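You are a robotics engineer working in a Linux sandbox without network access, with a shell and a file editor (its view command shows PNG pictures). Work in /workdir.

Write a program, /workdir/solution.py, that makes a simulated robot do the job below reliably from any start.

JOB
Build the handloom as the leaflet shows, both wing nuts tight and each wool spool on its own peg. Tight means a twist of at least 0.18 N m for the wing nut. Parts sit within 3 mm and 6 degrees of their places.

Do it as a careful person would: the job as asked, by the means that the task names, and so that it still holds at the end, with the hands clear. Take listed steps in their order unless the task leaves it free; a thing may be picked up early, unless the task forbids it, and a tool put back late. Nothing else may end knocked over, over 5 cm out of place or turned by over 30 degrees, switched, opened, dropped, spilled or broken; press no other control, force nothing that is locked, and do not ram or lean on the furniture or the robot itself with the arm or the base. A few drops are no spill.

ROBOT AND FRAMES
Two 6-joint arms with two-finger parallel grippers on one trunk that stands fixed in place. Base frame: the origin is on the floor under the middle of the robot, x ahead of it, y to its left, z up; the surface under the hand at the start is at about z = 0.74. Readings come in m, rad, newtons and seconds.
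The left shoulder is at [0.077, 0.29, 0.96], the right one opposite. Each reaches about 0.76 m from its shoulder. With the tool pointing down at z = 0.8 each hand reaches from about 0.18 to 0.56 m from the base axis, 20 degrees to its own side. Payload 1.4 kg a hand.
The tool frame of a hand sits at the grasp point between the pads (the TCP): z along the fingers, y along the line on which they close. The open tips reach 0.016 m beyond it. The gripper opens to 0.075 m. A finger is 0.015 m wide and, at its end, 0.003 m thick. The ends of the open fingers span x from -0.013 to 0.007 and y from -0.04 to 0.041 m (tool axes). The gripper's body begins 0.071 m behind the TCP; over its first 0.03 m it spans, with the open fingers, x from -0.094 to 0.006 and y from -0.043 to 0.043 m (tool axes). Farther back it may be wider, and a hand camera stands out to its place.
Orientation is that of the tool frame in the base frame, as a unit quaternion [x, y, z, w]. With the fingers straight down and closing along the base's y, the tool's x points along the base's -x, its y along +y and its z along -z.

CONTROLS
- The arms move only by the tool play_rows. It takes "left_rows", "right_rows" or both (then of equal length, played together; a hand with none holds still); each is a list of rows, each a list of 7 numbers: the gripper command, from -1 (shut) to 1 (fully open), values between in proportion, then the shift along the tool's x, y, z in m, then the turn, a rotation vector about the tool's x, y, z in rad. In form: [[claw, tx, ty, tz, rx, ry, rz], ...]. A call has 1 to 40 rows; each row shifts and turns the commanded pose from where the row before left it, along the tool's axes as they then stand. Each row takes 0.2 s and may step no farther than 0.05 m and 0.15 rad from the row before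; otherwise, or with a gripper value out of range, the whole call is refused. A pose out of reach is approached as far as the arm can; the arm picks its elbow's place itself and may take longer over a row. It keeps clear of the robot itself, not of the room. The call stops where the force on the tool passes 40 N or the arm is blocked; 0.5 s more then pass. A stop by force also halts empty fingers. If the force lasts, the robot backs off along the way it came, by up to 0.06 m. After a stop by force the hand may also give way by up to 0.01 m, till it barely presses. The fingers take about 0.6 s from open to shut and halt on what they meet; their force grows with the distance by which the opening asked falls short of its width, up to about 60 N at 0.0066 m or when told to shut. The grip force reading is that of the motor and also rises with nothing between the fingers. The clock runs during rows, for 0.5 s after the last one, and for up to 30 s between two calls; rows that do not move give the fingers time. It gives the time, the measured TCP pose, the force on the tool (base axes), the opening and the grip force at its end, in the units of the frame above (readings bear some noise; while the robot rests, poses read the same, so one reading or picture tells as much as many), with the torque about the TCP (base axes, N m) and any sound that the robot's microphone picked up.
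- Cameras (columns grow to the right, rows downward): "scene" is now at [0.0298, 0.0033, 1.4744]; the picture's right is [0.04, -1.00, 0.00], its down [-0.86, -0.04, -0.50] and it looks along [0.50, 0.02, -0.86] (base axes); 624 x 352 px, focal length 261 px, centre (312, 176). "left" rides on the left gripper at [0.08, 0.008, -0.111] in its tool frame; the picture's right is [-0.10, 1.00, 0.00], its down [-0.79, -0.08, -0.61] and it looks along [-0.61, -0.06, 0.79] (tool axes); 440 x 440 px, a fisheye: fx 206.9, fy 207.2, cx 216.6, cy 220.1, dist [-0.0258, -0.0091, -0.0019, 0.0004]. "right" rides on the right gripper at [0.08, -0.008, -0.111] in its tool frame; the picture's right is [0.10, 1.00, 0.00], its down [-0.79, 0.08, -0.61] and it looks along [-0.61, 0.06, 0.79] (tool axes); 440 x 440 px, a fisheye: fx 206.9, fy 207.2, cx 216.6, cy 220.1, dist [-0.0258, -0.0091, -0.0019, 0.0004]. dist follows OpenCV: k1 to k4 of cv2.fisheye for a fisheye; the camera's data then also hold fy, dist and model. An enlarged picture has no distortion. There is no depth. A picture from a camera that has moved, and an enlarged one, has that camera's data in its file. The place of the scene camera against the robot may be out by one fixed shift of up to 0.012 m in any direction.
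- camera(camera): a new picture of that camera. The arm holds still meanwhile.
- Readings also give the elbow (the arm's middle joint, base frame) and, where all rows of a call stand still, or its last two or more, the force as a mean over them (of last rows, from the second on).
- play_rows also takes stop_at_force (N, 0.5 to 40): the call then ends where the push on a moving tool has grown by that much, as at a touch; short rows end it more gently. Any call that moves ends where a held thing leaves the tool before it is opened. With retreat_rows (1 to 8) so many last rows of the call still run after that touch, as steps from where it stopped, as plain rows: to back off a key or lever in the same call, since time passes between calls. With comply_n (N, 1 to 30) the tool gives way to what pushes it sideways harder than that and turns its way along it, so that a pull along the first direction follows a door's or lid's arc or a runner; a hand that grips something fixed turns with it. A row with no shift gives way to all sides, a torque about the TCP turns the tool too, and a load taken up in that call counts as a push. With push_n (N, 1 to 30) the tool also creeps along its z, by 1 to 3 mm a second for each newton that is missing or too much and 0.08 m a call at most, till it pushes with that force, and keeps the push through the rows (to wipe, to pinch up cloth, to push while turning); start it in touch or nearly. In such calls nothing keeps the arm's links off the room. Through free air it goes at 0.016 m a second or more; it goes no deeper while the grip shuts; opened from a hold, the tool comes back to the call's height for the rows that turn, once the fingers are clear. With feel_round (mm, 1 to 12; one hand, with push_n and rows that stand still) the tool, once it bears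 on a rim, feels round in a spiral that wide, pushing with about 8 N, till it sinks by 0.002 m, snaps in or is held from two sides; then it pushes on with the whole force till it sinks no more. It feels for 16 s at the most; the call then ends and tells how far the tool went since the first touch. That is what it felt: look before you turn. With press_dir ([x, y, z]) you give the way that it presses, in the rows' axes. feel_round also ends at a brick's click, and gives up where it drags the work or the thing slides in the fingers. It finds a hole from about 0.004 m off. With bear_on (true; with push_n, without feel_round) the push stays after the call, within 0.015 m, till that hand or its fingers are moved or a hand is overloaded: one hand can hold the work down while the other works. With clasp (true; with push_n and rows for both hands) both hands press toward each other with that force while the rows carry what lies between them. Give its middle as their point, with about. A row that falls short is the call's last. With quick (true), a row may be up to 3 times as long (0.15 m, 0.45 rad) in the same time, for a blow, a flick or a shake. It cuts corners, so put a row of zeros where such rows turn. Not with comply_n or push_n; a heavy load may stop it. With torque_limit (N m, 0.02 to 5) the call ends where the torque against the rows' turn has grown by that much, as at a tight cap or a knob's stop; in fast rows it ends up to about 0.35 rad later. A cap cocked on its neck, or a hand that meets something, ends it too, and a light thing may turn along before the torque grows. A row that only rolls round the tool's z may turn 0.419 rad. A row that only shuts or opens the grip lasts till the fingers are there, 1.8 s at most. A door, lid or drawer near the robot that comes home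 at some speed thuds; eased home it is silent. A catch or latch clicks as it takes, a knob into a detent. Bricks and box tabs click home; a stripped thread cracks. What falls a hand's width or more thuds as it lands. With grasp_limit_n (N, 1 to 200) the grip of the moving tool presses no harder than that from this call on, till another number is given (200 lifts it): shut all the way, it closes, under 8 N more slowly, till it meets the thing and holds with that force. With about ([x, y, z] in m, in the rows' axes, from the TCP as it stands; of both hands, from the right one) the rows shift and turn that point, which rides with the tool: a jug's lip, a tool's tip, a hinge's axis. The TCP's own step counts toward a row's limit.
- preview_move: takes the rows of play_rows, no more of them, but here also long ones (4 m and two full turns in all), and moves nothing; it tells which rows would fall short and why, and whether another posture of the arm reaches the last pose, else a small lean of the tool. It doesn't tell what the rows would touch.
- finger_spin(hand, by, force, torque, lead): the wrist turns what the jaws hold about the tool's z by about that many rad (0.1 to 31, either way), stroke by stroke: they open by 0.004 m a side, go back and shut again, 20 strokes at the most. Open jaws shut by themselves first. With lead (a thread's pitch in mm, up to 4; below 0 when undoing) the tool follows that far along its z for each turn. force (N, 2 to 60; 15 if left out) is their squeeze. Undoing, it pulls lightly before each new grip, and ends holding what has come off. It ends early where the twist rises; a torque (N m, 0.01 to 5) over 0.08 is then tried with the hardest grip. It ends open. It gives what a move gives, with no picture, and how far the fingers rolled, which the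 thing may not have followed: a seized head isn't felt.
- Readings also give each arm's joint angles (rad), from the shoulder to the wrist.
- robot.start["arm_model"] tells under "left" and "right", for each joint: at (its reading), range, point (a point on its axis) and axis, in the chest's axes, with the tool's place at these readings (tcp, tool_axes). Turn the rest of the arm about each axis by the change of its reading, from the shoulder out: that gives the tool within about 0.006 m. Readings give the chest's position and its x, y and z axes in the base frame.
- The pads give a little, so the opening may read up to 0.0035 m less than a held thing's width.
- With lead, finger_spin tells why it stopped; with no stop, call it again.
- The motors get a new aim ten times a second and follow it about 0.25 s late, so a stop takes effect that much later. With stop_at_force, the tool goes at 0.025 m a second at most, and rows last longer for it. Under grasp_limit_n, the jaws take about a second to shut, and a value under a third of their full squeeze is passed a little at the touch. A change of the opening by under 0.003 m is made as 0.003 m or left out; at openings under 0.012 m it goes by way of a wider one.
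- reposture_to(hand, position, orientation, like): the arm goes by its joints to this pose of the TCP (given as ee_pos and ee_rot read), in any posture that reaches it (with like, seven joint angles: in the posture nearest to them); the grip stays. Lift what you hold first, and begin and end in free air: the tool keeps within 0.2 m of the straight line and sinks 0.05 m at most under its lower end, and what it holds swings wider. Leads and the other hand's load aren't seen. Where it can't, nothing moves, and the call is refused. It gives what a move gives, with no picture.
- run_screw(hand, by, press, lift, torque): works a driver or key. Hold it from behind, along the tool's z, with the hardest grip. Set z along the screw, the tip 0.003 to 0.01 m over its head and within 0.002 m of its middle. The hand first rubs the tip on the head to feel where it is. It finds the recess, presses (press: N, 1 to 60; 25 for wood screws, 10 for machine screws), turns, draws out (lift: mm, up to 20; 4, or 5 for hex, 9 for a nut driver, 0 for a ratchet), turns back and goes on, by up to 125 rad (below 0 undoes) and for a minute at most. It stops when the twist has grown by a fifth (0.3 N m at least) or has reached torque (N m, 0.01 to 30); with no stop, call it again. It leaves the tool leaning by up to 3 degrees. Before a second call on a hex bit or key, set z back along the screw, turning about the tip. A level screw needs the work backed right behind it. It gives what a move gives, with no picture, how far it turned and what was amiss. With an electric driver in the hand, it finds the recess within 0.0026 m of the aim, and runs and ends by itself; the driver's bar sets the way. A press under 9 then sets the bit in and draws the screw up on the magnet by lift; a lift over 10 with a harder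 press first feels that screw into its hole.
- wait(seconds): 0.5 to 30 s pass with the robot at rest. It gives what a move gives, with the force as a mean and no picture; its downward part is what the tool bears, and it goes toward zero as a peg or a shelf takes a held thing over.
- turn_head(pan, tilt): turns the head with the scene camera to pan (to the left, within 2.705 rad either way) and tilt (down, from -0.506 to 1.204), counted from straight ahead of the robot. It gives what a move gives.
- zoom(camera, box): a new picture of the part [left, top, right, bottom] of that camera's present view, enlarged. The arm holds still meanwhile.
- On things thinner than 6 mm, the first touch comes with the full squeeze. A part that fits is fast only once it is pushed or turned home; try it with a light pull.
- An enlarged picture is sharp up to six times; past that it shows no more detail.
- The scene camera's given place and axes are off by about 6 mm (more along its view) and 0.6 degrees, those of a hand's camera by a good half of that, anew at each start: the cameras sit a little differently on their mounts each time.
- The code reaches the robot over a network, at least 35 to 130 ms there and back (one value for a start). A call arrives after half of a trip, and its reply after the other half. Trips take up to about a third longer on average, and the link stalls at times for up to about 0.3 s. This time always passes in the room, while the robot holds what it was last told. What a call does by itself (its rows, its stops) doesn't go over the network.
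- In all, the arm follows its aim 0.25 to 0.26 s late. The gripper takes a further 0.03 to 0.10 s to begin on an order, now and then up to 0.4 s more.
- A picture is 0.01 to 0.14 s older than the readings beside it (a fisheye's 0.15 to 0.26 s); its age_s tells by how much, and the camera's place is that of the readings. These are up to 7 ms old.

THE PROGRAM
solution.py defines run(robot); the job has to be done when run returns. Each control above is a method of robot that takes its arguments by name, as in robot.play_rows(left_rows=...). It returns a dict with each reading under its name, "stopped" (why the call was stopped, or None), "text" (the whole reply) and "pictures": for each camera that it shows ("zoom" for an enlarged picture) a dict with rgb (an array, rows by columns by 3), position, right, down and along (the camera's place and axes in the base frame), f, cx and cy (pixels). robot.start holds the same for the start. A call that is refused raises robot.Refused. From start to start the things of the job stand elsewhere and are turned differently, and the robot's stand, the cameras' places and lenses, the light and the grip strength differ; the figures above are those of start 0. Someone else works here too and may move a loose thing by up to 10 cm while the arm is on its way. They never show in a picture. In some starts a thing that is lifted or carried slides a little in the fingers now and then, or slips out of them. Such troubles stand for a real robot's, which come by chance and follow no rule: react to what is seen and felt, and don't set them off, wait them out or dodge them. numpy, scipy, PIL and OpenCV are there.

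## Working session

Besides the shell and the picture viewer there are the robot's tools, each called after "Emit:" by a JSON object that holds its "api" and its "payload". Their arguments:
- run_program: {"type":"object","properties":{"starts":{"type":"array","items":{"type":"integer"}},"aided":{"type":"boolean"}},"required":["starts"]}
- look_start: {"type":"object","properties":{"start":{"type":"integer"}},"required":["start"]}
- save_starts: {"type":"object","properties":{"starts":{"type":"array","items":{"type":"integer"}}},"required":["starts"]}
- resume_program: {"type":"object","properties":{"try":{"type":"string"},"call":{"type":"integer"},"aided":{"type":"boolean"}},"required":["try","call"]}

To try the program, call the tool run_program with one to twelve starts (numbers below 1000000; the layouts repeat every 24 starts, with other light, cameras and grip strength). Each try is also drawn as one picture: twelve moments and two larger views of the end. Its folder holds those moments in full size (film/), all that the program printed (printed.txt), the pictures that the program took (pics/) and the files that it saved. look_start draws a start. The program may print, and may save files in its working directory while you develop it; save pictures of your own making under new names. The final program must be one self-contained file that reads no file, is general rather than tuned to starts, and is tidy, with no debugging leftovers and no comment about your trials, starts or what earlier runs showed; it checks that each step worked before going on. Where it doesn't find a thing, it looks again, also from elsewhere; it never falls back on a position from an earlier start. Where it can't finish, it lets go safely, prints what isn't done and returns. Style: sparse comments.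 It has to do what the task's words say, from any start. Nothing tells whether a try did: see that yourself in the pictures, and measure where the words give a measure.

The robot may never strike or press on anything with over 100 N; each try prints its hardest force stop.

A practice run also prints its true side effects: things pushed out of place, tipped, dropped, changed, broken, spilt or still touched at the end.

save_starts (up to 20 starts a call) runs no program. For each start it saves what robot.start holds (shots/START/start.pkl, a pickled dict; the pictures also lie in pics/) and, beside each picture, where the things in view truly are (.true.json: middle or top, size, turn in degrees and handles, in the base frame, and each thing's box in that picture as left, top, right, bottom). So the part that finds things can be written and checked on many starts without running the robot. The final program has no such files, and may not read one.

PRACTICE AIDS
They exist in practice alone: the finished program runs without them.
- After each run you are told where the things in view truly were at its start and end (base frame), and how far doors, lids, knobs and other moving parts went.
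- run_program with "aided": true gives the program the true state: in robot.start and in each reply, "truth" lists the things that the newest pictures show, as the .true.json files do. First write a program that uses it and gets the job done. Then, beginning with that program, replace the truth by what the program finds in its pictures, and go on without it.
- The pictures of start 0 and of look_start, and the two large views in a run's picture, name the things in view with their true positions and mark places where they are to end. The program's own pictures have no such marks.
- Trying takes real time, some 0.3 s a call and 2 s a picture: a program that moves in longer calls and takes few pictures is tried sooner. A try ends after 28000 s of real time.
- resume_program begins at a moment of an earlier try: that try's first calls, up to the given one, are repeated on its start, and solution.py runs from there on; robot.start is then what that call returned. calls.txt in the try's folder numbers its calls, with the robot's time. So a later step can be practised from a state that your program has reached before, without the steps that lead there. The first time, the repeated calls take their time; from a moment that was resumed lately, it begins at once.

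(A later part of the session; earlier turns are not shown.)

```bash
cd /workdir && cat src/e_plan.py src/f_parts.py
```

```text
# ---------------------------------------------------------------- clearance, paths and grasps

BACK_OFF, SPARE = 0.055, 0.012


def clearances(pieces, obstacles, cap):
    """Distances, up to cap, by posture, piece and obstacle."""
    out = np.full((len(pieces[0][1]), len(pieces), len(obstacles)), cap)
    backs = inv(np.array([node.T for node in obstacles]))
    middles, halves = (np.array([getattr(node.shape, key) for node in obstacles]) for key in ("middle", "half"))
    for i, (shape, T, margin) in enumerate(pieces):
        rel = backs[:, None] @ T
        at = rel[..., :3, :3] @ shape.middle + rel[..., :3, 3] - middles[:, None]
        near = (abs(at) - abs(rel[..., :3, :3]) @ shape.half - halves[:, None]).max(-1) < cap + margin
        for j in np.flatnonzero(near.any(1)):
            for rows in np.array_split(np.flatnonzero(near[j]), near[j].sum() // 60 + 1):
                P = shape.skin @ rel[j, rows, :3, :3].swapaxes(1, 2) + rel[j, rows, None, :3, 3]
                close = (abs(P - middles[j]) < halves[j] + cap + margin).all(-1)
                d = np.full(close.shape, cap + margin)
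                d[close] = obstacles[j].shape.distance(P[close])
                out[rows, i, j] = np.minimum(d.min(1) - margin, cap)
    return out


def clearance(arm, Q, obstacles, gap=None):
    pieces = arm.pieces(Q, gap or arm.gap)
    if arm.held:
        pieces.append((arm.held.shape, arm.tool_at(Q) @ arm.held.local, 0.0))
    return np.minimum(clearances(pieces, obstacles, 0.025).min((1, 2)), arm.standoff(arm.unfold(Q)[1]) + 0.007)


def way_out(arm, q, obstacles, gap=None):
    """Postures from q straight out into air so free that the fingers can go to a new gap there."""
    ways = []
    for way in (1,) if arm.held else (0, 1):
        Q, room = arm.solve(backed(arm.tool_at(q), way, np.arange(0, 0.22, 0.005)[:, None]))
        free = [clearance(arm, Q, obstacles, g) for g in (np.linspace(arm.gap, gap, 3) if gap else [None])]
        end = np.argmax((np.min(free, 0) > 0.016) | (room < min(room[0], 0) - 0.03))
        along = free[0][:end + 1]
        ways.append((along.min() + 0.3 * along.mean() + 0.3 * np.min(free, 0)[end], [q] + list(Q[1:end + 1])))
    return max(ways, key=lambda w: w[0])[1]


def route(arm, goal, obstacles):
    """Postures from the arm's to goal with free straight ways between them."""
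    ends = np.array([arm.q, goal])
    tools = arm.tool_at(ends)
    spare = clearance(arm, ends, obstacles)

    def free(Q):
        away = np.linalg.norm(arm.tool_at(Q)[:, None, :3, 3] - tools[:, :3, 3], axis=2)
        need = np.minimum(0.02, (spare - 0.3 * abs(spare) - MM + 0.12 * away).min(1))
        return clearance(arm, Q, obstacles) > need

    rng = np.random.default_rng(0)
    ladders = np.vstack([backed(T, way, np.array([[0.04], [0.09], [0.15], [0.24]])) for T in tools for way in (0, 1)])
    for count in (0, 30, 100, 250):
        share = rng.uniform(-0.3, 1.3, (4 * count, 1)).clip(0, 1)
        T = arm.tool_at(ends[0] + share * (ends[1] - ends[0]) + rng.normal(0, count / 1000, (4 * count, 6)))
        shift = rng.normal(0, 0.02 + count / 4000, (4 * count, 3)) + rng.uniform(0, 1, (4 * count, 1)) * [-0.04, 0, 0.2]
        Q, room = arm.solve(np.vstack([ladders, pose(shift) @ T]))
        Q = np.vstack([Q[room > 0][:count + 16], arm.joints(arm.home)[0]])
        Q = np.vstack([ends, Q[free(Q)]])
        low = np.maximum(1.02 - arm.tool_at(Q)[:, 2, 3], 0)
        length = np.linalg.norm((Q[:, None] - Q) * [1, 1, 1, 0.6, 0.5, 0.3], axis=2) + 0.08
        cost = length * (1 + (count > 0) * 8 * (low[:, None] + low))
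        checked = set()
        for _ in range(60 + count):
            total, before = dijkstra(cost, indices=1, return_predecessors=True)
            if not np.isfinite(total[0]):
                break
            path = [0]
            while path[-1] != 1:
                path.append(before[path[-1]])
            for a, b in zip(path, path[1:]):
                if (a, b) not in checked and not free(np.linspace(Q[a], Q[b], int(length[a, b] / 0.025) + 2)[1:-1]).all():
                    cost[a, b] = cost[b, a] = np.inf
                    break
                checked.add((a, b))
            else:
                return Q[path]
    raise Setback("no free way for the %s arm" % arm.side)


def backed(T, way, distance):
    """Tool poses drawn back along the fingers (way 0), upward (1) or between the two."""
    d = way * EZ - (1 - way) * T[..., :3, 2]
    return pose(d / np.linalg.norm(d, axis=-1, keepdims=True) * distance) @ T


class Grasps:
    """Tool poses in a part's frame, before and after the pads have squared it, with its width and a cost."""

    def __init__(self, shape, T, width, cost, square=None, gap=None):
        self.shape, self.T, self.width, self.cost = shape, T, width, cost
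        self.square, self.gap = (T, width + SPARE) if square is None else (square, gap)

    def only(self, rows):
        return Grasps(self.shape, self.T[rows], self.width[rows], self.cost[rows], self.square[rows], self.gap[rows])

    def squared(self):
        return Grasps(self.shape, self.square, self.width, self.cost)

    def askew(self, tip, twist):
        """The same grasps with the hand tipped and twisted either way about the pads."""
        turns = [np.cross(EZ, self.T[:, :3, 1]) * a + EZ * b for a, b in itertools.product({tip, -tip}, {twist, -twist})]
        T = np.vstack([moved(self.T @ pose(PAD), np.c_[0 * turn, turn]) for turn in turns]) @ pose(-PAD)
        rest = self.width, self.cost + 10 * tip + 12 * twist ** 2, self.T, self.gap + 0.012 * max(tip, twist)
        return Grasps(self.shape, T, *(np.concatenate([x] * len(turns)) for x in rest))


def rate(arm, grasps, places, height, obstacles):
    """Costs, by place and grasp, of taking or leaving a part that goes straight up or down by height; and the ways in."""
    tools = (places[:, None] @ grasps.T).reshape(-1, 4, 4)
    widths, gaps = np.tile(grasps.width, len(places)), np.tile(grasps.gap, len(places))

    def toll(alive, T, opening):
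        cost = np.full(len(tools), np.inf)
        rows = np.flatnonzero(alive)
        if len(rows):
            Q, room = arm.solve(T[rows].reshape(-1, 4, 4), 2)
            room = room.reshape(len(rows), -1).min(1)
            Q, rows, room = Q.reshape(len(rows), -1, 6)[room > 0], rows[room > 0], room[room > 0]
        if len(rows):
            d = clearances(arm.pieces(Q.reshape(-1, 6), np.repeat(opening[rows], Q.shape[1])), obstacles, 0.012)
            d = d.reshape(len(rows), Q.shape[1], -1).min(1)
            crowd = ((1 - d / 0.012) ** 4).sum(1)
            cost[rows] = np.where(d.min(1) > 1.2 * MM, 2 * np.maximum(1 - room / 0.3, 0) ** 2 + 2 * crowd, np.inf)
        return cost

    def backing(T, way):
        return np.stack([backed(T, way, BACK_OFF * k) for k in (0, 0.3, 0.65, 1)], 1)

    def fouls(way):
        """Whether the open hand meets the part itself; one that lies is only approached along the fingers."""
        pieces = arm.hand_pieces(backing(grasps.T, way).reshape(-1, 4, 4), np.repeat(grasps.gap, 4))
        d = clearances(pieces, [Node("part", np.eye(4), grasps.shape)], 0.002)
        return ((d.reshape(len(grasps.T), -1).min(1) < 1.2 * MM) | (way * (places[:, 2, 2, None] < 0.5) > 0)).ravel()

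    rises = np.linspace(0, height, int(height / 0.02) + 2)
    alive = (tools[:, 2, 2] < -0.2) & (abs(tools[:, 2, 1]) < 0.75)
    alive &= (arm.joints(tools)[1] > -0.15) & (arm.joints(raised(tools, height))[1] > -0.15)
    alive = np.isfinite(toll(alive, tools[:, None], gaps))
    shut = toll(alive, raised(tools[:, None], rises), widths)
    ways = np.array([toll(np.isfinite(shut) & ~fouls(way), backing(tools, way), gaps) + 0.1 * way for way in (0, 1)])
    return ((shut + ways.min(0)) / 2).reshape(len(places), -1), ways.argmin(0).reshape(len(places), -1)


# ---------------------------------------------------------------- how the parts lie, how they are held and where they go

LEANS = np.arange(-20, 66, 7.5)
STEEP = LEANS[LEANS < 45]  # at greater leans the camera sees a long part end on
WOOL = {"red": (0.60, 0.19, 0.21), "blue": (0.16, 0.27, 0.57), "cream": (0.33, 0.34, 0.33), "orange": (0.53, 0.31, 0.16)}
# Places on the tray's racks: x, y, z and heading.
RACKS = {"post": [(49, -200, 7, 0), (121, -200, 7, 0)], "lower beam": [(123, 0, 13.7, 0)], "top beam": [(53, 0, 13.7, 0)],
         "rod": [(0, -319.5, 21, 90)]}
PITCH, NUT_SEAT = 1.25 * MM, 191.8 * MM


def grip(point, yaw, lean):
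    """The tool's pose with its pads at a point (mm), headed and leaned by so many degrees."""
    return pose(np.array(point) * MM, yaw=yaw * DEG) @ turned(EY, -lean * DEG) @ DOWN @ pose(-PAD)


def low(z, lean):
    return z + 2.4 * abs(np.sin(2 * lean * DEG))


class Stance:
    """A way to lie: rolled about the part's z, then tipped over. One that is tipped only a little falls upright."""

    def __init__(self, shape, roll, tip, full=360, step=15):
        R = rot(EX * tip * DEG) @ rot(EZ * roll * DEG)
        self.T = pose(-np.r_[(R @ shape.middle)[:2], (shape.corners @ R[2]).min()], R)
        self.headings = turned(EZ, np.arange(0, full, step) * DEG) @ self.T
        self.upright = tip < 50
        self.fall = inv(self.T) @ Stance(shape, roll, 0).T if tip and self.upright else np.eye(4)


class Kind:
    """A sort of part: its symmetry about z, its stances, its grasps, and the pinches that serve when it has fallen over."""

    def __init__(self, name, count, order, stances, grasps, pinches=(), tipping=0):
        self.name, self.count, self.shape, self.racks = name, count, SHAPES[name], RACKS.get(name, [])
        self.grasps = self.table([(grip(point, yaw, lean), width, cost) for point, yaw, lean, width, cost in grasps])
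        thin = self.grasps.only(self.grasps.width < 1.5 * THIN)
        self.families = [self.grasps] + [self.grasps.askew(tip * DEG, 0) for tip in (6, 12, 18, 24)]
        self.families += [thin.askew(tip * DEG, twist * DEG) for tip in (0, 12) for twist in (20, 35, 50) if len(thin.T)]
        self.rescue = self.table([(grip(point, yaw, lean) @ pose(-back * MM * EZ), width, back) for point, yaw, width in pinches
                                  for lean in span(175, 5) for back in (0, 1.5, 3, 4.5, 6)]) if pinches else None
        self.same = yaws(order)
        if name == "rod":
            self.same = (turned(EY, span(45, 15) * DEG)[:, None] @ self.same).reshape(-1, 4, 4)
        if name == "spool":
            self.same = np.vstack([self.same, turned(EY, np.pi, self.shape.middle) @ self.same])
        self.stances = [Stance(self.shape, *stance) for stance in stances]
        sides = [roll for roll, tip, *_ in stances if tip == 90 and roll % 90 == 0]
        self.lays = self.stances[:1] + [Stance(self.shape, roll, tip) for tip in (tipping, 90) for roll in sides]

    def table(self, rows):
        T, width, cost = (np.array(column) for column in zip(*rows))
        return Grasps(self.shape, T, width * MM, cost)


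FLAT = [(0, 0, 180, 3)]
KINDS = {kind.name: kind for kind in (
    Kind("post", 2, 4, [(-90, 90, 360, 4), (0, 0, 90, 15), (-90, 101, 360, 4), (-90, 79, 360, 4)],
         [((0, 0, 150), 0, a, 15.7, abs(a - 25) / 100) for a in np.arange(-20, 81, 10)],
         [((0, 0, 150), 0, 15.7), ((0, 0, 120), 0, 15.7), ((0, 0, 85), 0, 21)]),
    Kind("lower beam", 1, 2, FLAT, [((0, -118, 14), 90, a, 34, (a - 45) / 10) for a in (48, 50, 52)]
         + [((0, y, low(9, a)), 90, a, 34, (y / 90) ** 2) for y in range(-90, 91, 30) for a in STEEP]),
    Kind("top beam", 1, 2, FLAT, [((0, y, low(6, a)), 90, a, 34, (y / 90) ** 2) for y in range(-75, 76, 25) for a in STEEP]),
    Kind("rod", 1, 2, [(0, 0, 180, 1.5)], [((0, y, low(z, a)), 90, a, 14, (y / 70) ** 2 + max(a, 0) / 40 + (z > 0))
                                           for y in range(-60, 61, 20) for z in (-1, 2.5) for a in STEEP]),
    Kind("spool", 4, 24, [(0, 0, 1, 1), (-90, 90, 180, 10), (0, 62)],
         [((0, 0, z), 0, a, 37, abs(z - 30) / 40) for z in (28, 36) for a in LEANS], [((0, 0, 28), 0, 37)], 12),
    Kind("bracket", 2, 1, [(0, 0), (0, 90), (180, 90), (-90, 90), (-90, 172.4)],
         [((0, 0, low(8, a)), yaw, a, 32, 0) for yaw in (0, 180) for a in LEANS]
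         + [((-46.5, 0, low(z, a)), yaw, a, 16, z / 10) for z in (10, 13) for yaw in (0, 180) for a in LEANS]
         + [((-17, 0, low(9, a)), yaw, a, 66, 1) for yaw in (90, -90) for a in LEANS]
         + [((-46.6, 0, low(15, a)), yaw, a, 6.7, 3) for yaw in (90, -90) for a in LEANS],
         [((0, 0, 8), yaw, 32) for yaw in (0, 180)] + [((-46.5, 0, 10), yaw, 16) for yaw in (0, 180)]
         + [((-17, 0, 9), yaw, 66) for yaw in (90, -90)], 35),
    Kind("nut", 2, 2, [(0, 0, 180, 18), (0, 127), (0, 90), (-18, 90), (18, 90)],
         [((0, 0, low(7.8, a)), 0, a, 17, 0) for a in LEANS] + [((0, 0, 13.5), 90, a, 41, 1) for a in LEANS]
         + [((x, 0, 16), 0, a, 3.6, 2.5) for x in (-16, 16) for a in LEANS],
         [((0, 0, 14), yaw, 40) for yaw in (90, 72, 108)], 30))}


class Part(Node):
    def __init__(self, kind, T):
        super().__init__(kind.name, T, kind.shape)
        self.kind, self.slot, self.colour = kind, None, None
        self.refusals, self.alarms, self.doubted, self.tight = 0, 0, False, False

    def corners(self):
        return apply(self.T, self.shape.corners)

    def middle(self):
        return apply(self.T, self.shape.middle)

    def fallen(self):
        return self.kind.rescue is not None and tilt_of(self.T) > 45 * DEG

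    def leeway(self):
        """How freely a loose part may be moved to fit a picture."""
        return spread(2, 1.5, 3, 3) if tilt_of(self.T) > DEG and self.kind.name != "rod" else spread(2, 0.1, 0.1, 3)


class Slot:
    """A part's place on the base, the heights above it at which it threads on, and the points that must line up."""

    def __init__(self, name, kind, place, gates, keys=((0, 0, 0),)):
        self.name, self.kind, self.part, self.setbacks = name, KINDS[kind], None, 0
        turns = yaws(24) if kind == "nut" else self.kind.same
        self.seats = pose(np.array(place) * MM) @ turns[turns[:, 2, 2] > 0]
        self.gates, self.keys = np.array(gates) * MM, np.array(keys) * MM
        self.top = self.gates[0, 0] + 0.018
        # The rod lies loose in its forks and creeps to the left while the nuts are turned.
        self.slack, self.lead = np.full(3, 2.7 * MM), -2 * MM * EY * (kind == "rod")

    def suits(self, part):
        return part.kind is self.kind and part.slot is None and part.name in (self.kind.name, self.name)

    def done(self):
        return self.part is not None and not self.part.doubted and (self.part.tight or self.kind.name != "nut")


def leaflet_steps():
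    sides = (("right", -100), ("left", 100))
    ends = ((0, -100, 0), (0, 100, 0))
    corners = ((-8, -8, 0), (8, 8, 0))
    return ([Slot(side + " post", "post", (40, y, 6.5), [(19.5, 0.9)], corners) for side, y in sides[::-1]]
            + [Slot("lower beam", "lower beam", (40, 0, 41.3), [(163, 2.5), (134, 2), (70, 1.1)], ends)]
            + [Slot(side + " bracket", "bracket", (40, y, 111), [(93.5, 2), (64, 0.9)], corners) for side, y in sides]
            + [Slot("heddle rod", "rod", (4.3, 0, 124.4), [(13, 1.1)], ends)]
            + [Slot("top beam", "top beam", (40, 0, 175.6), [(29, 1.1)], ends)]
            + [Slot(side + " wing nut", "nut", (40, y, 200), [(4.5, 0.7)]) for side, y in sides[::-1]]
            + [Slot(colour + " spool", "spool", (-46.1, y, 25.7), [(30, 1.1)]) for colour, y in zip(WOOL, PEGS[::-1])])
```

```bash
cd /workdir && cat src/g_survey.py src/h_cell.py
```

```text
# ---------------------------------------------------------------- finding things

SURE, CERTAIN = 0.63, 0.8
LEVELS = TABLE + np.array([0, 6, 13.7, 26.4, 29.5, 31.7, 35.4]) * MM


def patch(middle, x, y, step):
    return middle + grid(span(x, step), span(y, step), [0])


def end_signs(view, rod, y, blockers):
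    """For each of some places along a rod, which run outward, how plainly the view shows it ending there."""
    def mean(x, first, last):
        return np.mean([np.roll(x, -k) for k in range(first, last)], 0)

    eye = apply(inv(rod.T), view.eye.p)
    away, past = np.hypot(eye[0], eye[2]), (y - eye[1]) * np.sign(y[-1])
    P = apply(rod.T, np.outer(y, EY) + 6 * MM / away * (eye * [1, 0, 1] @ rot(np.outer([-0.5, 0, 0.5], EY)))[:, None])
    uv = view.project(P)
    seen = view.inside(uv[1], 1) & (abs(past) < 1.5 * away)
    for node in blockers:
        there = apply(inv(node.T), view.eye.p)
        if node is not rod and node.shape.distance(there[None]) > node.shape.grow:
            seen &= ~node.shape.hides(there, apply(inv(node.T), P[1]), node.shape.grow)
    shade, body = np.log(view.sample(uv) + 10).mean(0), seen & (abs(y) < 0.12)
    if body.sum() < 20:
        return 0 * y
    off = shade - np.median(shade[body], axis=0)
    like = np.exp(-off.var(1) / 0.0075 - (off.mean(1) / 0.4) ** 4)
    step = np.tanh(2 * np.linalg.norm(np.roll(shade, -2, 0) - np.roll(shade, 2, 0), axis=1))
    return step * mean(like * seen, -24, -2) * mean((1 - like) * seen, 2, 14) * (mean(seen, -4, 7) == 1) * (past > -0.1 * away)


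def align_ends(views, rod, before, blockers):
    """A rod looks alike all along: put it where an end shows, or else as far along as it was before."""
    rod.local = rod.local @ pose((inv(rod.local) @ before)[1, 3] * EY)
    shifts = span(0.22, 0.5 * MM)
    signs = sum(end_signs(view, rod, end * (rod.shape.half[1] + shifts), blockers)[::end] for view in views for end in (-1, 1))
    signs = (gaussian_filter1d(signs, 1.5) - np.minimum(10 * abs(shifts), 0.25)) * (abs(shifts) < (0.03 if rod.parent else 0.11))
    Scene.note(None, "   ends %.2f" % signs.max(), shifts[signs.argmax()])
    if signs.max() > 0.35:
        rod.local = rod.local @ pose(shifts[signs.argmax()] * EY)


def refine(view, node, known):
    """Fit one thing to a view; gives how sure the match is."""
    family, before = [node] + [n for n in known if node in n.chain()[1:]], node.local
    fit([view], family, {node: spread(4, 0.01, 0.01, 6)}, known, (5, 4, 2, 1.5))
    if node.name == "rod":
        align_ends([view], node, before, known)
    return agreement(family)


def search(view, node, stances, spots, cover, slack=2, wood=None):
    """Try a thing in each stance at each spot, ignoring the pixels that `cover` marks; gives the likeliest poses, scored."""
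    rest = copy.copy(view)
    rest.maps = {slack: view.edge_map(slack) * (1 - cv2.dilate(cover, np.ones((3, 3))))}
    cells = np.unique(np.floor(spots[:, :2] / 0.16), axis=0, return_inverse=True)[1].ravel()
    found = []
    for group in (spots[cells == k] for k in np.unique(cells)):
        steps = group - group.mean(0)
        for stance in stances:
            node.T = pose(group.mean(0)) @ stance
            score = sweep(rest, [node], node, np.c_[steps, 0 * steps], slack=slack, most=110)
            if wood is not None:
                inner = 0.8 * node.shape.skin[::len(node.shape.skin) // 40] + 0.2 * node.shape.middle
                uv, J = view.slope(apply(node.T, inner))
                share = view.sample(uv + np.einsum("nij,kj->kni", J, steps), wood).mean((1, 2))
                score *= np.minimum(0.3 + share, 1)
            found.append((score.max(), pose(group[score.argmax()]) @ stance))
    return sorted(found, key=lambda f: -f[0])[:8]


def lean(part, sight, ground):
    """Lower a long part along a line of sight, and tip it, till it rests on the things under it."""
    inner = part.shape.skin - np.clip(part.shape.skin - part.shape.middle, -3 * MM, 3 * MM)
    P, heights = apply(part.T, part.shape.skin), TABLE + np.arange(0, 45, 0.5) * MM
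    columns = (apply(part.T, inner)[:, None] * [1, 1, 0] + np.outer(heights, EZ)).reshape(-1, 3)
    filled = np.any([n.shape.distance(apply(inv(n.T), columns)) < 0 for n in ground], 0).reshape(len(P), -1)
    axis, slopes = part.T[:3, part.shape.half.argmax()], span(0.4, 0.003)
    lifts = (np.where(filled, heights + 0.25 * MM, TABLE).max(1) - P[:, 2] - np.outer(slopes, (P - P.mean(0)) @ axis)).max(1)
    part.T = pose(sight / sight[2] * lifts.min()) @ turned(np.cross(axis, EZ), slopes[lifts.argmin()], P.mean(0)) @ part.T


class Scene:
    """What stands on the table."""

    def __init__(self):
        self.tray, self.base, self.leaflet = (Node(name, np.eye(4), SHAPES[name]) for name in ("tray", "base", "leaflet"))
        self.racks, self.floor = (Node(name, np.eye(4), SHAPES[name], self.tray) for name in ("racks", "floor"))
        self.table, self.marks = Node("table", np.eye(4), TABLETOP), [self.tray, self.racks, self.base]
        self.parts, self.ghosts, self.slots = [], [], leaflet_steps()
        self.white, self.surveys = np.ones(3), 0

    def loose(self):
        return [part for part in self.parts if part.parent is None]

    def nearest_seat(self, part, slot):
        return slot.seats[np.linalg.norm(between(self.base.T @ slot.seats, part.T[None])[:, 3:], axis=1).argmin()]

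    def offset(self, part, seat, keys):
        """How far the part's key points are from where they would be in a seat: sideways and upward."""
        d = apply(part.T, keys) - apply(self.base.T @ seat, keys)
        return np.linalg.norm(d[:, :2], axis=1).max(), d[:, 2].max()

    def seat(self, part, slot):
        part.T = self.base.T @ self.nearest_seat(part, slot)
        part.ride(self.base)
        part.slot, slot.part = slot, part

    def lose(self, part):
        self.parts.remove(part)
        if part.slot:
            part.slot.part = None

    def rule_out(self, part):
        """Note that a close look did not bear out a loose part's pose."""
        self.ghosts.append((part.kind, part.middle(), part.T[2, 2]))
        self.lose(part)

    def locate(self, view, node, spots, turn, step, known):
        """Keep a large thing where it still matches, else search for it."""
        was, things = node.T, known + self.marks + self.parts
        found = [(refine(view, node, things) + 0.03 if node.p.any() else 0, node.T)]
        if found[0][0] < 0.7:
            for _, node.T in search(view, node, turned(EZ, span(turn, step) * DEG), spots, silhouette(view, known), 4):
                found.append((refine(view, node, things), node.T))
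        sure, T = max(found, key=lambda f: f[0])
        self.note("   locate", node.name, "%.2f %.2f" % (found[0][0], sure), between(was, T)[:2], "%.1f" % (between(was, T)[5] / DEG))
        node.T = T if sure > 0.3 and norm(between(was, T) * [1, 1, 1, 0, 0, 0.15]) > 4 * MM else was
        if sure < 0.3:
            raise Setback("the %s is not to be seen" % node.name)

    def settle(self, view, part, known):
        """Slide a part along the line of sight onto the lowest surface where it has room; a long one may lean."""
        T, P = part.T, apply(part.T, part.shape.skin)
        middle, bottom = P.mean(0), part.corners()[:, 2].min()
        sole = ((0.7 * P + 0.3 * middle) * [1, 1, 0] + (bottom + 2.5 * MM) * EZ)[P[:, 2] < P[:, 2].min() + 1.5 * MM]
        sight, ground = middle - view.eye.p, [self.floor, self.racks, self.base] + [n for n in self.loose() if "beam" in n.name]
        if part.shape.radius > 0.09 and abs(T[2, part.shape.half.argmax()]) < 0.5:
            for _ in range(4):
                lean(part, sight, ground + [self.tray] + [n for n in self.loose() if n.name == "rod"])
                refine(view, part, known)
            return
        for level in LEVELS:
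            shift = sight * (level - bottom) / sight[2]
            part.T = pose(shift) @ T
            if all(n.shape.distance(apply(inv(n.T), sole + shift)).min() > 0 for n in ground):
                break

    def guesses(self, view, part, known):
        """Batches of scored poses to try: in the racks, then in each stance on the table and on top of the low things."""
        yield [(0.6, self.tray.T @ pose(np.array(place) * MM, yaw=yaw * DEG)) for *place, yaw in part.kind.racks]
        rgb = cv2.blur(view.rgb, (3, 3)) / self.white
        warm = np.clip(((rgb[..., 0] - rgb[..., 2]) / (rgb.sum(2) + 0.1) - 0.02) / 0.04, 0, 1).astype(np.float32)
        cover = silhouette(view, known)
        wood = None if part.kind.name == "spool" else warm * (1 - cover)
        level = apply(self.tray.T, patch([0.1, 0, FLOOR - TABLE], 0.315, 0.63, 0.003))
        uv = view.project(level + 0.02 * EZ)
        level = level[view.inside(uv) & (wood is None or view.sample(uv, cv2.blur(wood, (41, 41)))[:, 0] > 0.05)]
        above = np.vstack([apply(self.base.T, patch([0, 0, 0.0257], 0.075, 0.135, 0.003)),
                           apply(self.tray.T, patch([0.08, -0.04, 0.0317], 0.075, 0.18, 0.003))])
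        flat = self.marks + [n for n in self.loose() if "beam" in n.name]
        explained = silhouette(view, [n for n in known if n not in flat])
        for node, P, _, _ in outline(view, flat, known, 1):
            for uv in np.rint(view.project(apply(node.T, P))).astype(int).tolist():
                cv2.circle(explained, uv, 2, 1, -1)
        for stance in part.kind.stances:
            if self.surveys > 1 or stance.upright:
                yield search(view, part, stance.headings, level, cover, wood=wood)
                yield search(view, part, stance.headings, above[view.inside(view.project(above))], explained)

    def find(self, view, kind, hands):
        """Look for one more part of a kind."""
        part, known = Part(kind, np.eye(4)), hands + self.marks + self.parts + [self.leaflet]
        best, where = 0.0, None
        for lying, batch in enumerate(self.guesses(view, part, known)):
            for score, part.T in batch:
                if score > 0.3 and refine(view, part, known) > 0.3:
                    if lying:
                        self.settle(view, part, known)
                    sure = (3 * refine(view, part, known) + score) / 4
                    sure -= 0.1 * sum(k is kind and norm(p - part.middle()) < 6 * MM and abs(up - part.T[2, 2]) < 0.3
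                                      for k, p, up in self.ghosts)
                    core = apply(part.T, 0.7 * part.shape.skin + 0.3 * part.shape.middle)
                    if sure > best and all((n.shape.distance(apply(inv(n.T), core)) < 0).mean() < 0.1 for n in self.parts):
                        best, where = sure, part.T
            if best > (SURE if self.surveys < 2 or not lying else CERTAIN):
                break
        self.note("   find", kind.name, "%.2f" % best, where if where is None else (apply(where, part.shape.middle) * 1e3).round().tolist() + [round(tilt_of(where) / DEG)])
        if best > SURE:
            part.T = where
            self.parts.append(part)
        return best > SURE

    def find_missing(self, view, hands):
        for kind in KINDS.values():
            while sum(part.kind is kind for part in self.parts) < kind.count and self.find(view, kind, hands):
                if kind.name == "spool":
                    self.parts[-1].colour = self.colour(view, self.parts[-1])
        spools = [part for part in self.parts if part.kind.name == "spool"]
        if spools:
            apart = [[norm(spool.colour - wool) for wool in WOOL.values()] for spool in spools]
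            for i, k in zip(*linear_sum_assignment(apart)):
                spools[i].name = list(WOOL)[k] + " spool"

    def colour(self, view, spool):
        P = spool.shape.skin[abs(spool.shape.skin[:, 2] - 0.025) < 0.012]
        eye = apply(inv(spool.T), view.eye.p)
        P = apply(spool.T, P[P[:, :2] @ eye[:2] > 0.011 * norm(eye[:2])])
        rgb = np.median(view.sample(view.project(P)), axis=0) / self.white
        return rgb / rgb.sum()

    def update(self, view, hands):
        """Bring the model up to date from a view of the whole table."""
        first, self.surveys = not self.leaflet.p.any(), self.surveys + 1
        if not first:
            things = self.marks + [part for part in self.parts if part not in hands]
            fit([view], things, {view.eye.parent: spread(5, 8, 0.5, 0.3)}, things + hands, (6, 4, 2, 1.5))
        self.locate(view, self.tray, patch([0.46, -0.03, TABLE], 0.16, 0.2, 0.004), 6, 1, hands)
        middle = apply(self.tray.T, [-0.075, 0, FLOOR - TABLE])
        self.locate(view, self.base, patch(middle, 0.11, 0.11, 0.004), 42, 3, hands + [self.tray])
        if first:
            flat = spread(9, 0.01, 0.01, 1)
            fit([view], self.marks, {view.eye.parent: spread(0.1, 8, 0.6, 0.01), self.tray: flat, self.base: flat}, self.marks)
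            self.locate(view, self.leaflet, patch(apply(self.tray.T, [0.22, 0, 0]), 0.08, 0.1, 0.004), 20, 2, self.marks)
            beside = apply(self.tray.T, grid(span(0.15, 0.01), [-0.42, 0.42], [0]))
            self.white = np.median(view.sample(view.project(beside)), axis=0)
        for part in [part for part in self.parts if part.parent in (None, self.base)]:
            was = part.T
            refine(view, part, hands + self.marks + self.parts)
            amiss = part.points > 15 and part.match < 0.5
            self.note("   check", part.name, "%.2f %d" % (part.match, part.points), part.p - was[:3, 3])
            if part.slot:
                part.doubted, part.T = part.doubted or amiss or norm(part.p - was[:3, 3]) > 6 * MM, was
            elif amiss:
                self.lose(part)
        self.find_missing(view, hands)


# ---------------------------------------------------------------- the workplace, as the robot sees it

class Cell(Scene):
    def __init__(self, robot):
        super().__init__()
        self.robot, self.head, self.overview, self.stale = robot, None, None, True
        self.rng = np.random.default_rng(0)
        self.arms = [Arm(robot, side) for side in ("left", "right")]
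        self.room = [Node("stand", np.eye(4), STAND), self.table, self.floor, self.leaflet]

    def other(self, arm):
        return self.arms[arm is self.arms[0]]

    def obstacles(self, *but):
        return [n for n in self.room + self.marks + self.parts if n not in but]

    def hands(self):
        return [arm.held for arm in self.arms if arm.held] + self.arms[0].body + self.arms[1].body

    def blockers(self):
        return self.marks + self.parts + self.arms[0].body + self.arms[1].body

    def enlarged(self, frame):
        return View(self.robot.zoom(camera="scene", box=frame)["pictures"]["zoom"], self.head)

    def survey(self):
        """With both arms out of the way, go over the table with the head's camera."""
        for arm in self.arms:
            self.park(arm)
        picture = self.robot.camera(camera="scene")["pictures"]["scene"]
        self.head = self.head or Node("head", camera_pose(picture))
        self.overview = View(picture, self.head)
        tiles = [self.enlarged([left, top, left + 208, top + 117]) for left in (0, 208, 416) for top in (70, 187)]
        view = overhead([self.overview] + tiles, np.array([0.13, -0.78]), np.array([0.9, 0.72]))
        self.update(view, self.hands())
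        self.stale = False
        return view

    def watch(self, part):
        """A view of the loom and a part from the head, in which the base is followed if it has been shoved."""
        P = apply(self.base.T, box(-75, 75, -135, 135, 0, 200) * MM)
        uv = self.overview.project(np.vstack([P, part.corners()]) if part else P)
        view = self.enlarged(np.clip([uv.min(0) - 6, uv.max(0) + 6], 0, self.overview.size).astype(int).ravel().tolist())
        self.locate(view, self.base, patch(self.base.p, 0.04, 0.04, 0.004), 42, 3, self.hands() + [self.tray])
        return view

    def calibrate(self, arm):
        """Find how the camera sits on the hand, from its view of the fingers."""
        basis = np.diag(spread(2.5, 2.5, 0.4, 0.4))
        for gap in (0.06, 0.016):
            arm.jaws(gap, rows=4)
            views = arm.pictures(np.vstack([apply(n.T, n.shape.corners[:16]) for n in arm.tips]))
            if gap > 0.05:
                steps = grid(span(7, 0.7), span(7, 0.7), span(9, 3), [0], [0], [0]) @ freedom(arm.eye.T, arm.eye, 1).T
                arm.eye.T = moved(arm.eye.T, steps[sweep(views[0], arm.tips, arm.eye, steps, arm.body[:4], 1).argmax()])
            cov = fit(views, arm.tips, {arm.eye: basis}, arm.body[:4], (4, 3, 2, 1.5))[arm.eye]
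            basis = np.linalg.cholesky(4 * cov)

    def aim_hand(self, arm, view, things, doubt):
        """Turn the hand's pose about its camera till the things are near where the view shows them."""
        blur = (norm(doubt[3:]) + norm(doubt[:3]) / 0.25) / DEG
        for wide in (min(2 * blur, 9) * (blur > 1), 9):
            steps = grid([0], [0], [0], span(wide, 0.4), span(wide, 0.4), span(0.7 * wide, 1.5)) @ freedom(arm.eye.T, arm.eye, 1).T
            best = steps[sweep(view, things, arm.tool, steps, self.blockers(), 2, arm.eye.p).argmax()]
            arm.tool.T = turned(best[3:], 1, arm.eye.p) @ arm.tool.T
            fit([view], things, {arm.tool: doubt}, self.blockers(), (5, 3), {n: MM for n in things})
            if agreement(things) > 0.5:
                break
            arm.update(arm.q)

    def look(self, arm, foci=(), target=None, leeway=None, wary=False):
        """Fix the hand's pose against the things in view, along with that of the loose parts, a target and a held part.

        The head's camera helps with a long part off the table, and when wary of a shoved base.
        """
        views, part = arm.pictures(*foci), arm.held or target
        rod = part and part.kind.name == "rod"
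        long = rod or (part and part.parent and part.shape.radius > 0.11)
        if long or wary:
            views.append(self.watch(part if long else None))
        things = [n for n in self.marks + self.parts if n is not arm.held]
        loom = [n for n in things if self.base in n.chain()]
        before, anchor = {n: n.local for n in self.marks + self.parts + [self.head]}, arm.anchor
        arm.forget()
        free = {part: part.leeway() for part in self.loose()}
        free.update({arm.tool: arm.doubt(arm.q), self.head: spread(1.5, 1.5, 0.15, 0.15),
                     self.base: spread(2.5, 0.05, 0.05, 1.5) if wary else spread(0.5, 0.05, 0.05, 0.3)})
        if leeway is not None:
            free[target] = leeway
        self.aim_hand(arm, views[0], things, free[arm.tool])
        trust = {n: 0.5 * MM for n in things if n not in free}
        for thorough in (False, True):
            if arm.held:
                free[arm.held] = self.regrip(arm, views, thorough)
            if target:
                self.pick_out(target, views, thorough)
            cov = fit(views, self.marks + self.parts, free, self.blockers(), (4, 3, 2, 1.5), trust)
            if not (part and part.points > 25 and part.match < 0.7):
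                break
        if rod:
            align_ends(views, part, before[part], self.blockers())
            arm.anchor = arm.held and part.local
        again = not wary and self.base.points > 40 and agreement(loom) < 0.6
        fair = agreement(things) > 0.4 and not again
        self.note("   loom %.2f" % agreement(loom), "again" * bool(again))
        for node in before:
            if not fair or (node in free and node.match < (0.45 if node in (part, self.base) else 0.7)):
                node.local = before[node]
        if fair:
            arm.learn(arm.q, arm.tool.T, cov[arm.tool])
        arm.update(arm.q)
        amiss = part and part.points > 25 and part.match < (0.45 if part.parent else 0.62)
        if amiss or not fair:
            arm.anchor = anchor
        if again:
            return self.look(arm, foci, target, leeway, True)
        if not fair:
            raise Setback("the %s camera does not show what it should" % arm.side)
        if self.base.points > 60 and self.base.match < 0.3:
            raise Setback("the base is not where it was")
        for other in self.loose():
            if other.points > 40 and other.match < 0.3 and norm(other.p - arm.tool.p) < 0.25 and other.alarms < 2:
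                self.stale, other.alarms = True, other.alarms + 1
        if arm.held:
            arm.held.doubted = amiss
        elif amiss:
            if not target.slot:
                self.rule_out(target)
                self.search_round(arm, views, target.p)
            raise Missing("the %s is not where it was" % target.name)
        return views

    def pick_out(self, part, views, thorough):
        """Find a nut's heading on its stud; if need be, a part that hangs above its seat, or a loose one that lies a little off."""
        blockers = self.blockers()
        if part.slot and part.kind.name == "nut":
            hunt(views, part, part.T @ yaws(30)[:15], np.eye(4), grid([0], [0], span(1 + 8 * thorough, 1), [0], [0], [0]), blockers)
        elif part.slot and thorough:
            poses = raised(part.T, np.arange(0, part.slot.top, 0.01))
            hunt(views, part, poses, np.eye(4), grid([0], [0], span(5, 1), [0], [0], [0]), blockers)
        elif thorough:
            poses = turned(EZ, span(12, 4) * DEG, part.p) @ part.T
            hunt(views, part, poses, np.eye(4), grid(span(24, 1.2), span(24, 1.2), [0], [0], [0], [0]), blockers, 0.002)

    def regrip(self, arm, views, thorough):
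        """Find whether the held part has slid or swung between the pads; gives its remaining freedom."""
        part, pads = arm.held, arm.tool.T @ pose(PAD)
        part.local = arm.anchor
        reach = np.linalg.norm(part.corners() - pads[:3, 3], axis=1).max()
        slide, swing = (12, 40) if thorough else (3, 10 * (reach > 0.2))
        poses = turned(pads[:3, 1], span(swing, 10) * DEG, pads[:3, 3]) @ part.T
        tries = grid(span(slide, 1), [0], span(slide, 1), [0], span(6, min(0.05 / reach, 1.4)), [0])
        hunt(views, part, poses, pads, tries, self.blockers(), 0.4 / np.clip(part.points, 5, 100))
        arm.anchor = part.local
        return freedom(pads, part, [0.8, 0.5, 0.8, 0.7, 1.5, 0.7])

    def withdraw(self, arm, gap=None):
        path = way_out(arm, arm.q, self.obstacles(arm.held), gap)
        if len(path) > 1:
            arm.follow(path[1:])

    def travel(self, arm, T, gap=None):
        """Take the tool to T by a free way, slowly where things are near, and with a new gap if one is given."""
        self.park(self.other(arm))
        self.withdraw(arm, gap)
        if gap:
            arm.jaws(gap)
        obstacles = self.obstacles(arm.held) + self.other(arm).body
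        way_in = way_out(arm, arm.postures(T[None])[0], obstacles)[::-1]
        way = route(arm, way_in[0], obstacles)
        Q = np.array([arm.q] + [q for a, b in zip(way, way[1:]) for q in arm.steps(a, b, 0.03)])
        near = clearance(arm, Q, obstacles) < 0.024
        path = [q for k in range(1, len(Q)) for q in np.linspace(Q[k - 1], Q[k], 4 if near[k - 1:k + 1].any() else 2)[1:]]
        arm.lag, arm.parked = (arm.lag + np.outer([-1, 1], FRICTION)) / 2, False
        arm.follow(path + way_in[1:])

    def park(self, arm):
        if not arm.parked:
            self.travel(arm, arm.tool_at(arm.joints(arm.home)[0]))
            arm.go_home()

    def tour(self, arm):
        """Learn the arm's errors from a few places high over the tray."""
        self.calibrate(arm)
        for x, y, z, yaw, lean in ((0.30, 0.3, 1.03, -10, 5), (0.40, 0.12, 1.06, -50, 25), (0.36, 0.30, 1.01, -70, 20)):
            T = pose((x, self.base.p[1] + y * arm.out, z)) @ grip((0, 0, 0), yaw * arm.out, lean)
            if arm.solve(T)[1] > 0:
                self.travel(arm, T)
                self.look(arm, wary=True)
        arm.toured = True

    def lookouts(self, arm, target, distance, *see_through):
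        """Free tool poses from which the hand's camera has a clear view of a point, the squarest and steepest first."""
        R = np.array([grip((0, 0, 0), *turn) for turn in sorted(grid(span(150, 15), np.arange(-10, 66, 15)), key=norm)])
        sight = R[:, :3, :3] @ [-0.3, 0, 0.95]
        T = pose(target - distance * sight - R[:, :3, :3] @ arm.eye.local[:3, 3], R[:, :3, :3])
        Q, room = arm.solve(T)
        keep = np.flatnonzero(room > 0.15)
        if len(keep):
            keep = keep[clearance(arm, Q[keep], self.obstacles()) > 0.02]
        for node in self.obstacles(*see_through):
            here = apply(inv(node.T), target)
            if node.shape.distance(here[None]) > 0:
                keep = keep[~node.shape.hides(here, apply(inv(node.T), target - distance * sight[keep]))]
        return T[keep]

    def search_round(self, arm, views, spot):
        self.find_missing(overhead([v for v in views if v.eye is arm.eye], spot[:2] - 0.16, spot[:2] + 0.16), arm.body[:4])

    def scout(self, wanted):
        """Go over the table with the hands' cameras till wanted() finds something."""
        for x, y in itertools.product((0.22, 0.05, -0.12), (-0.3, 0.3, -0.1, 0.1)):
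            spot, arm = apply(self.tray.T, [x, y, 0.04]), self.arms[y < 0]
            for T in self.lookouts(arm, spot, 0.28)[:1]:
                self.travel(arm, T)
                self.search_round(arm, self.look(arm, [patch(spot, 0.12, 0.12, 0.12)]), spot)
            if wanted():
                return
```

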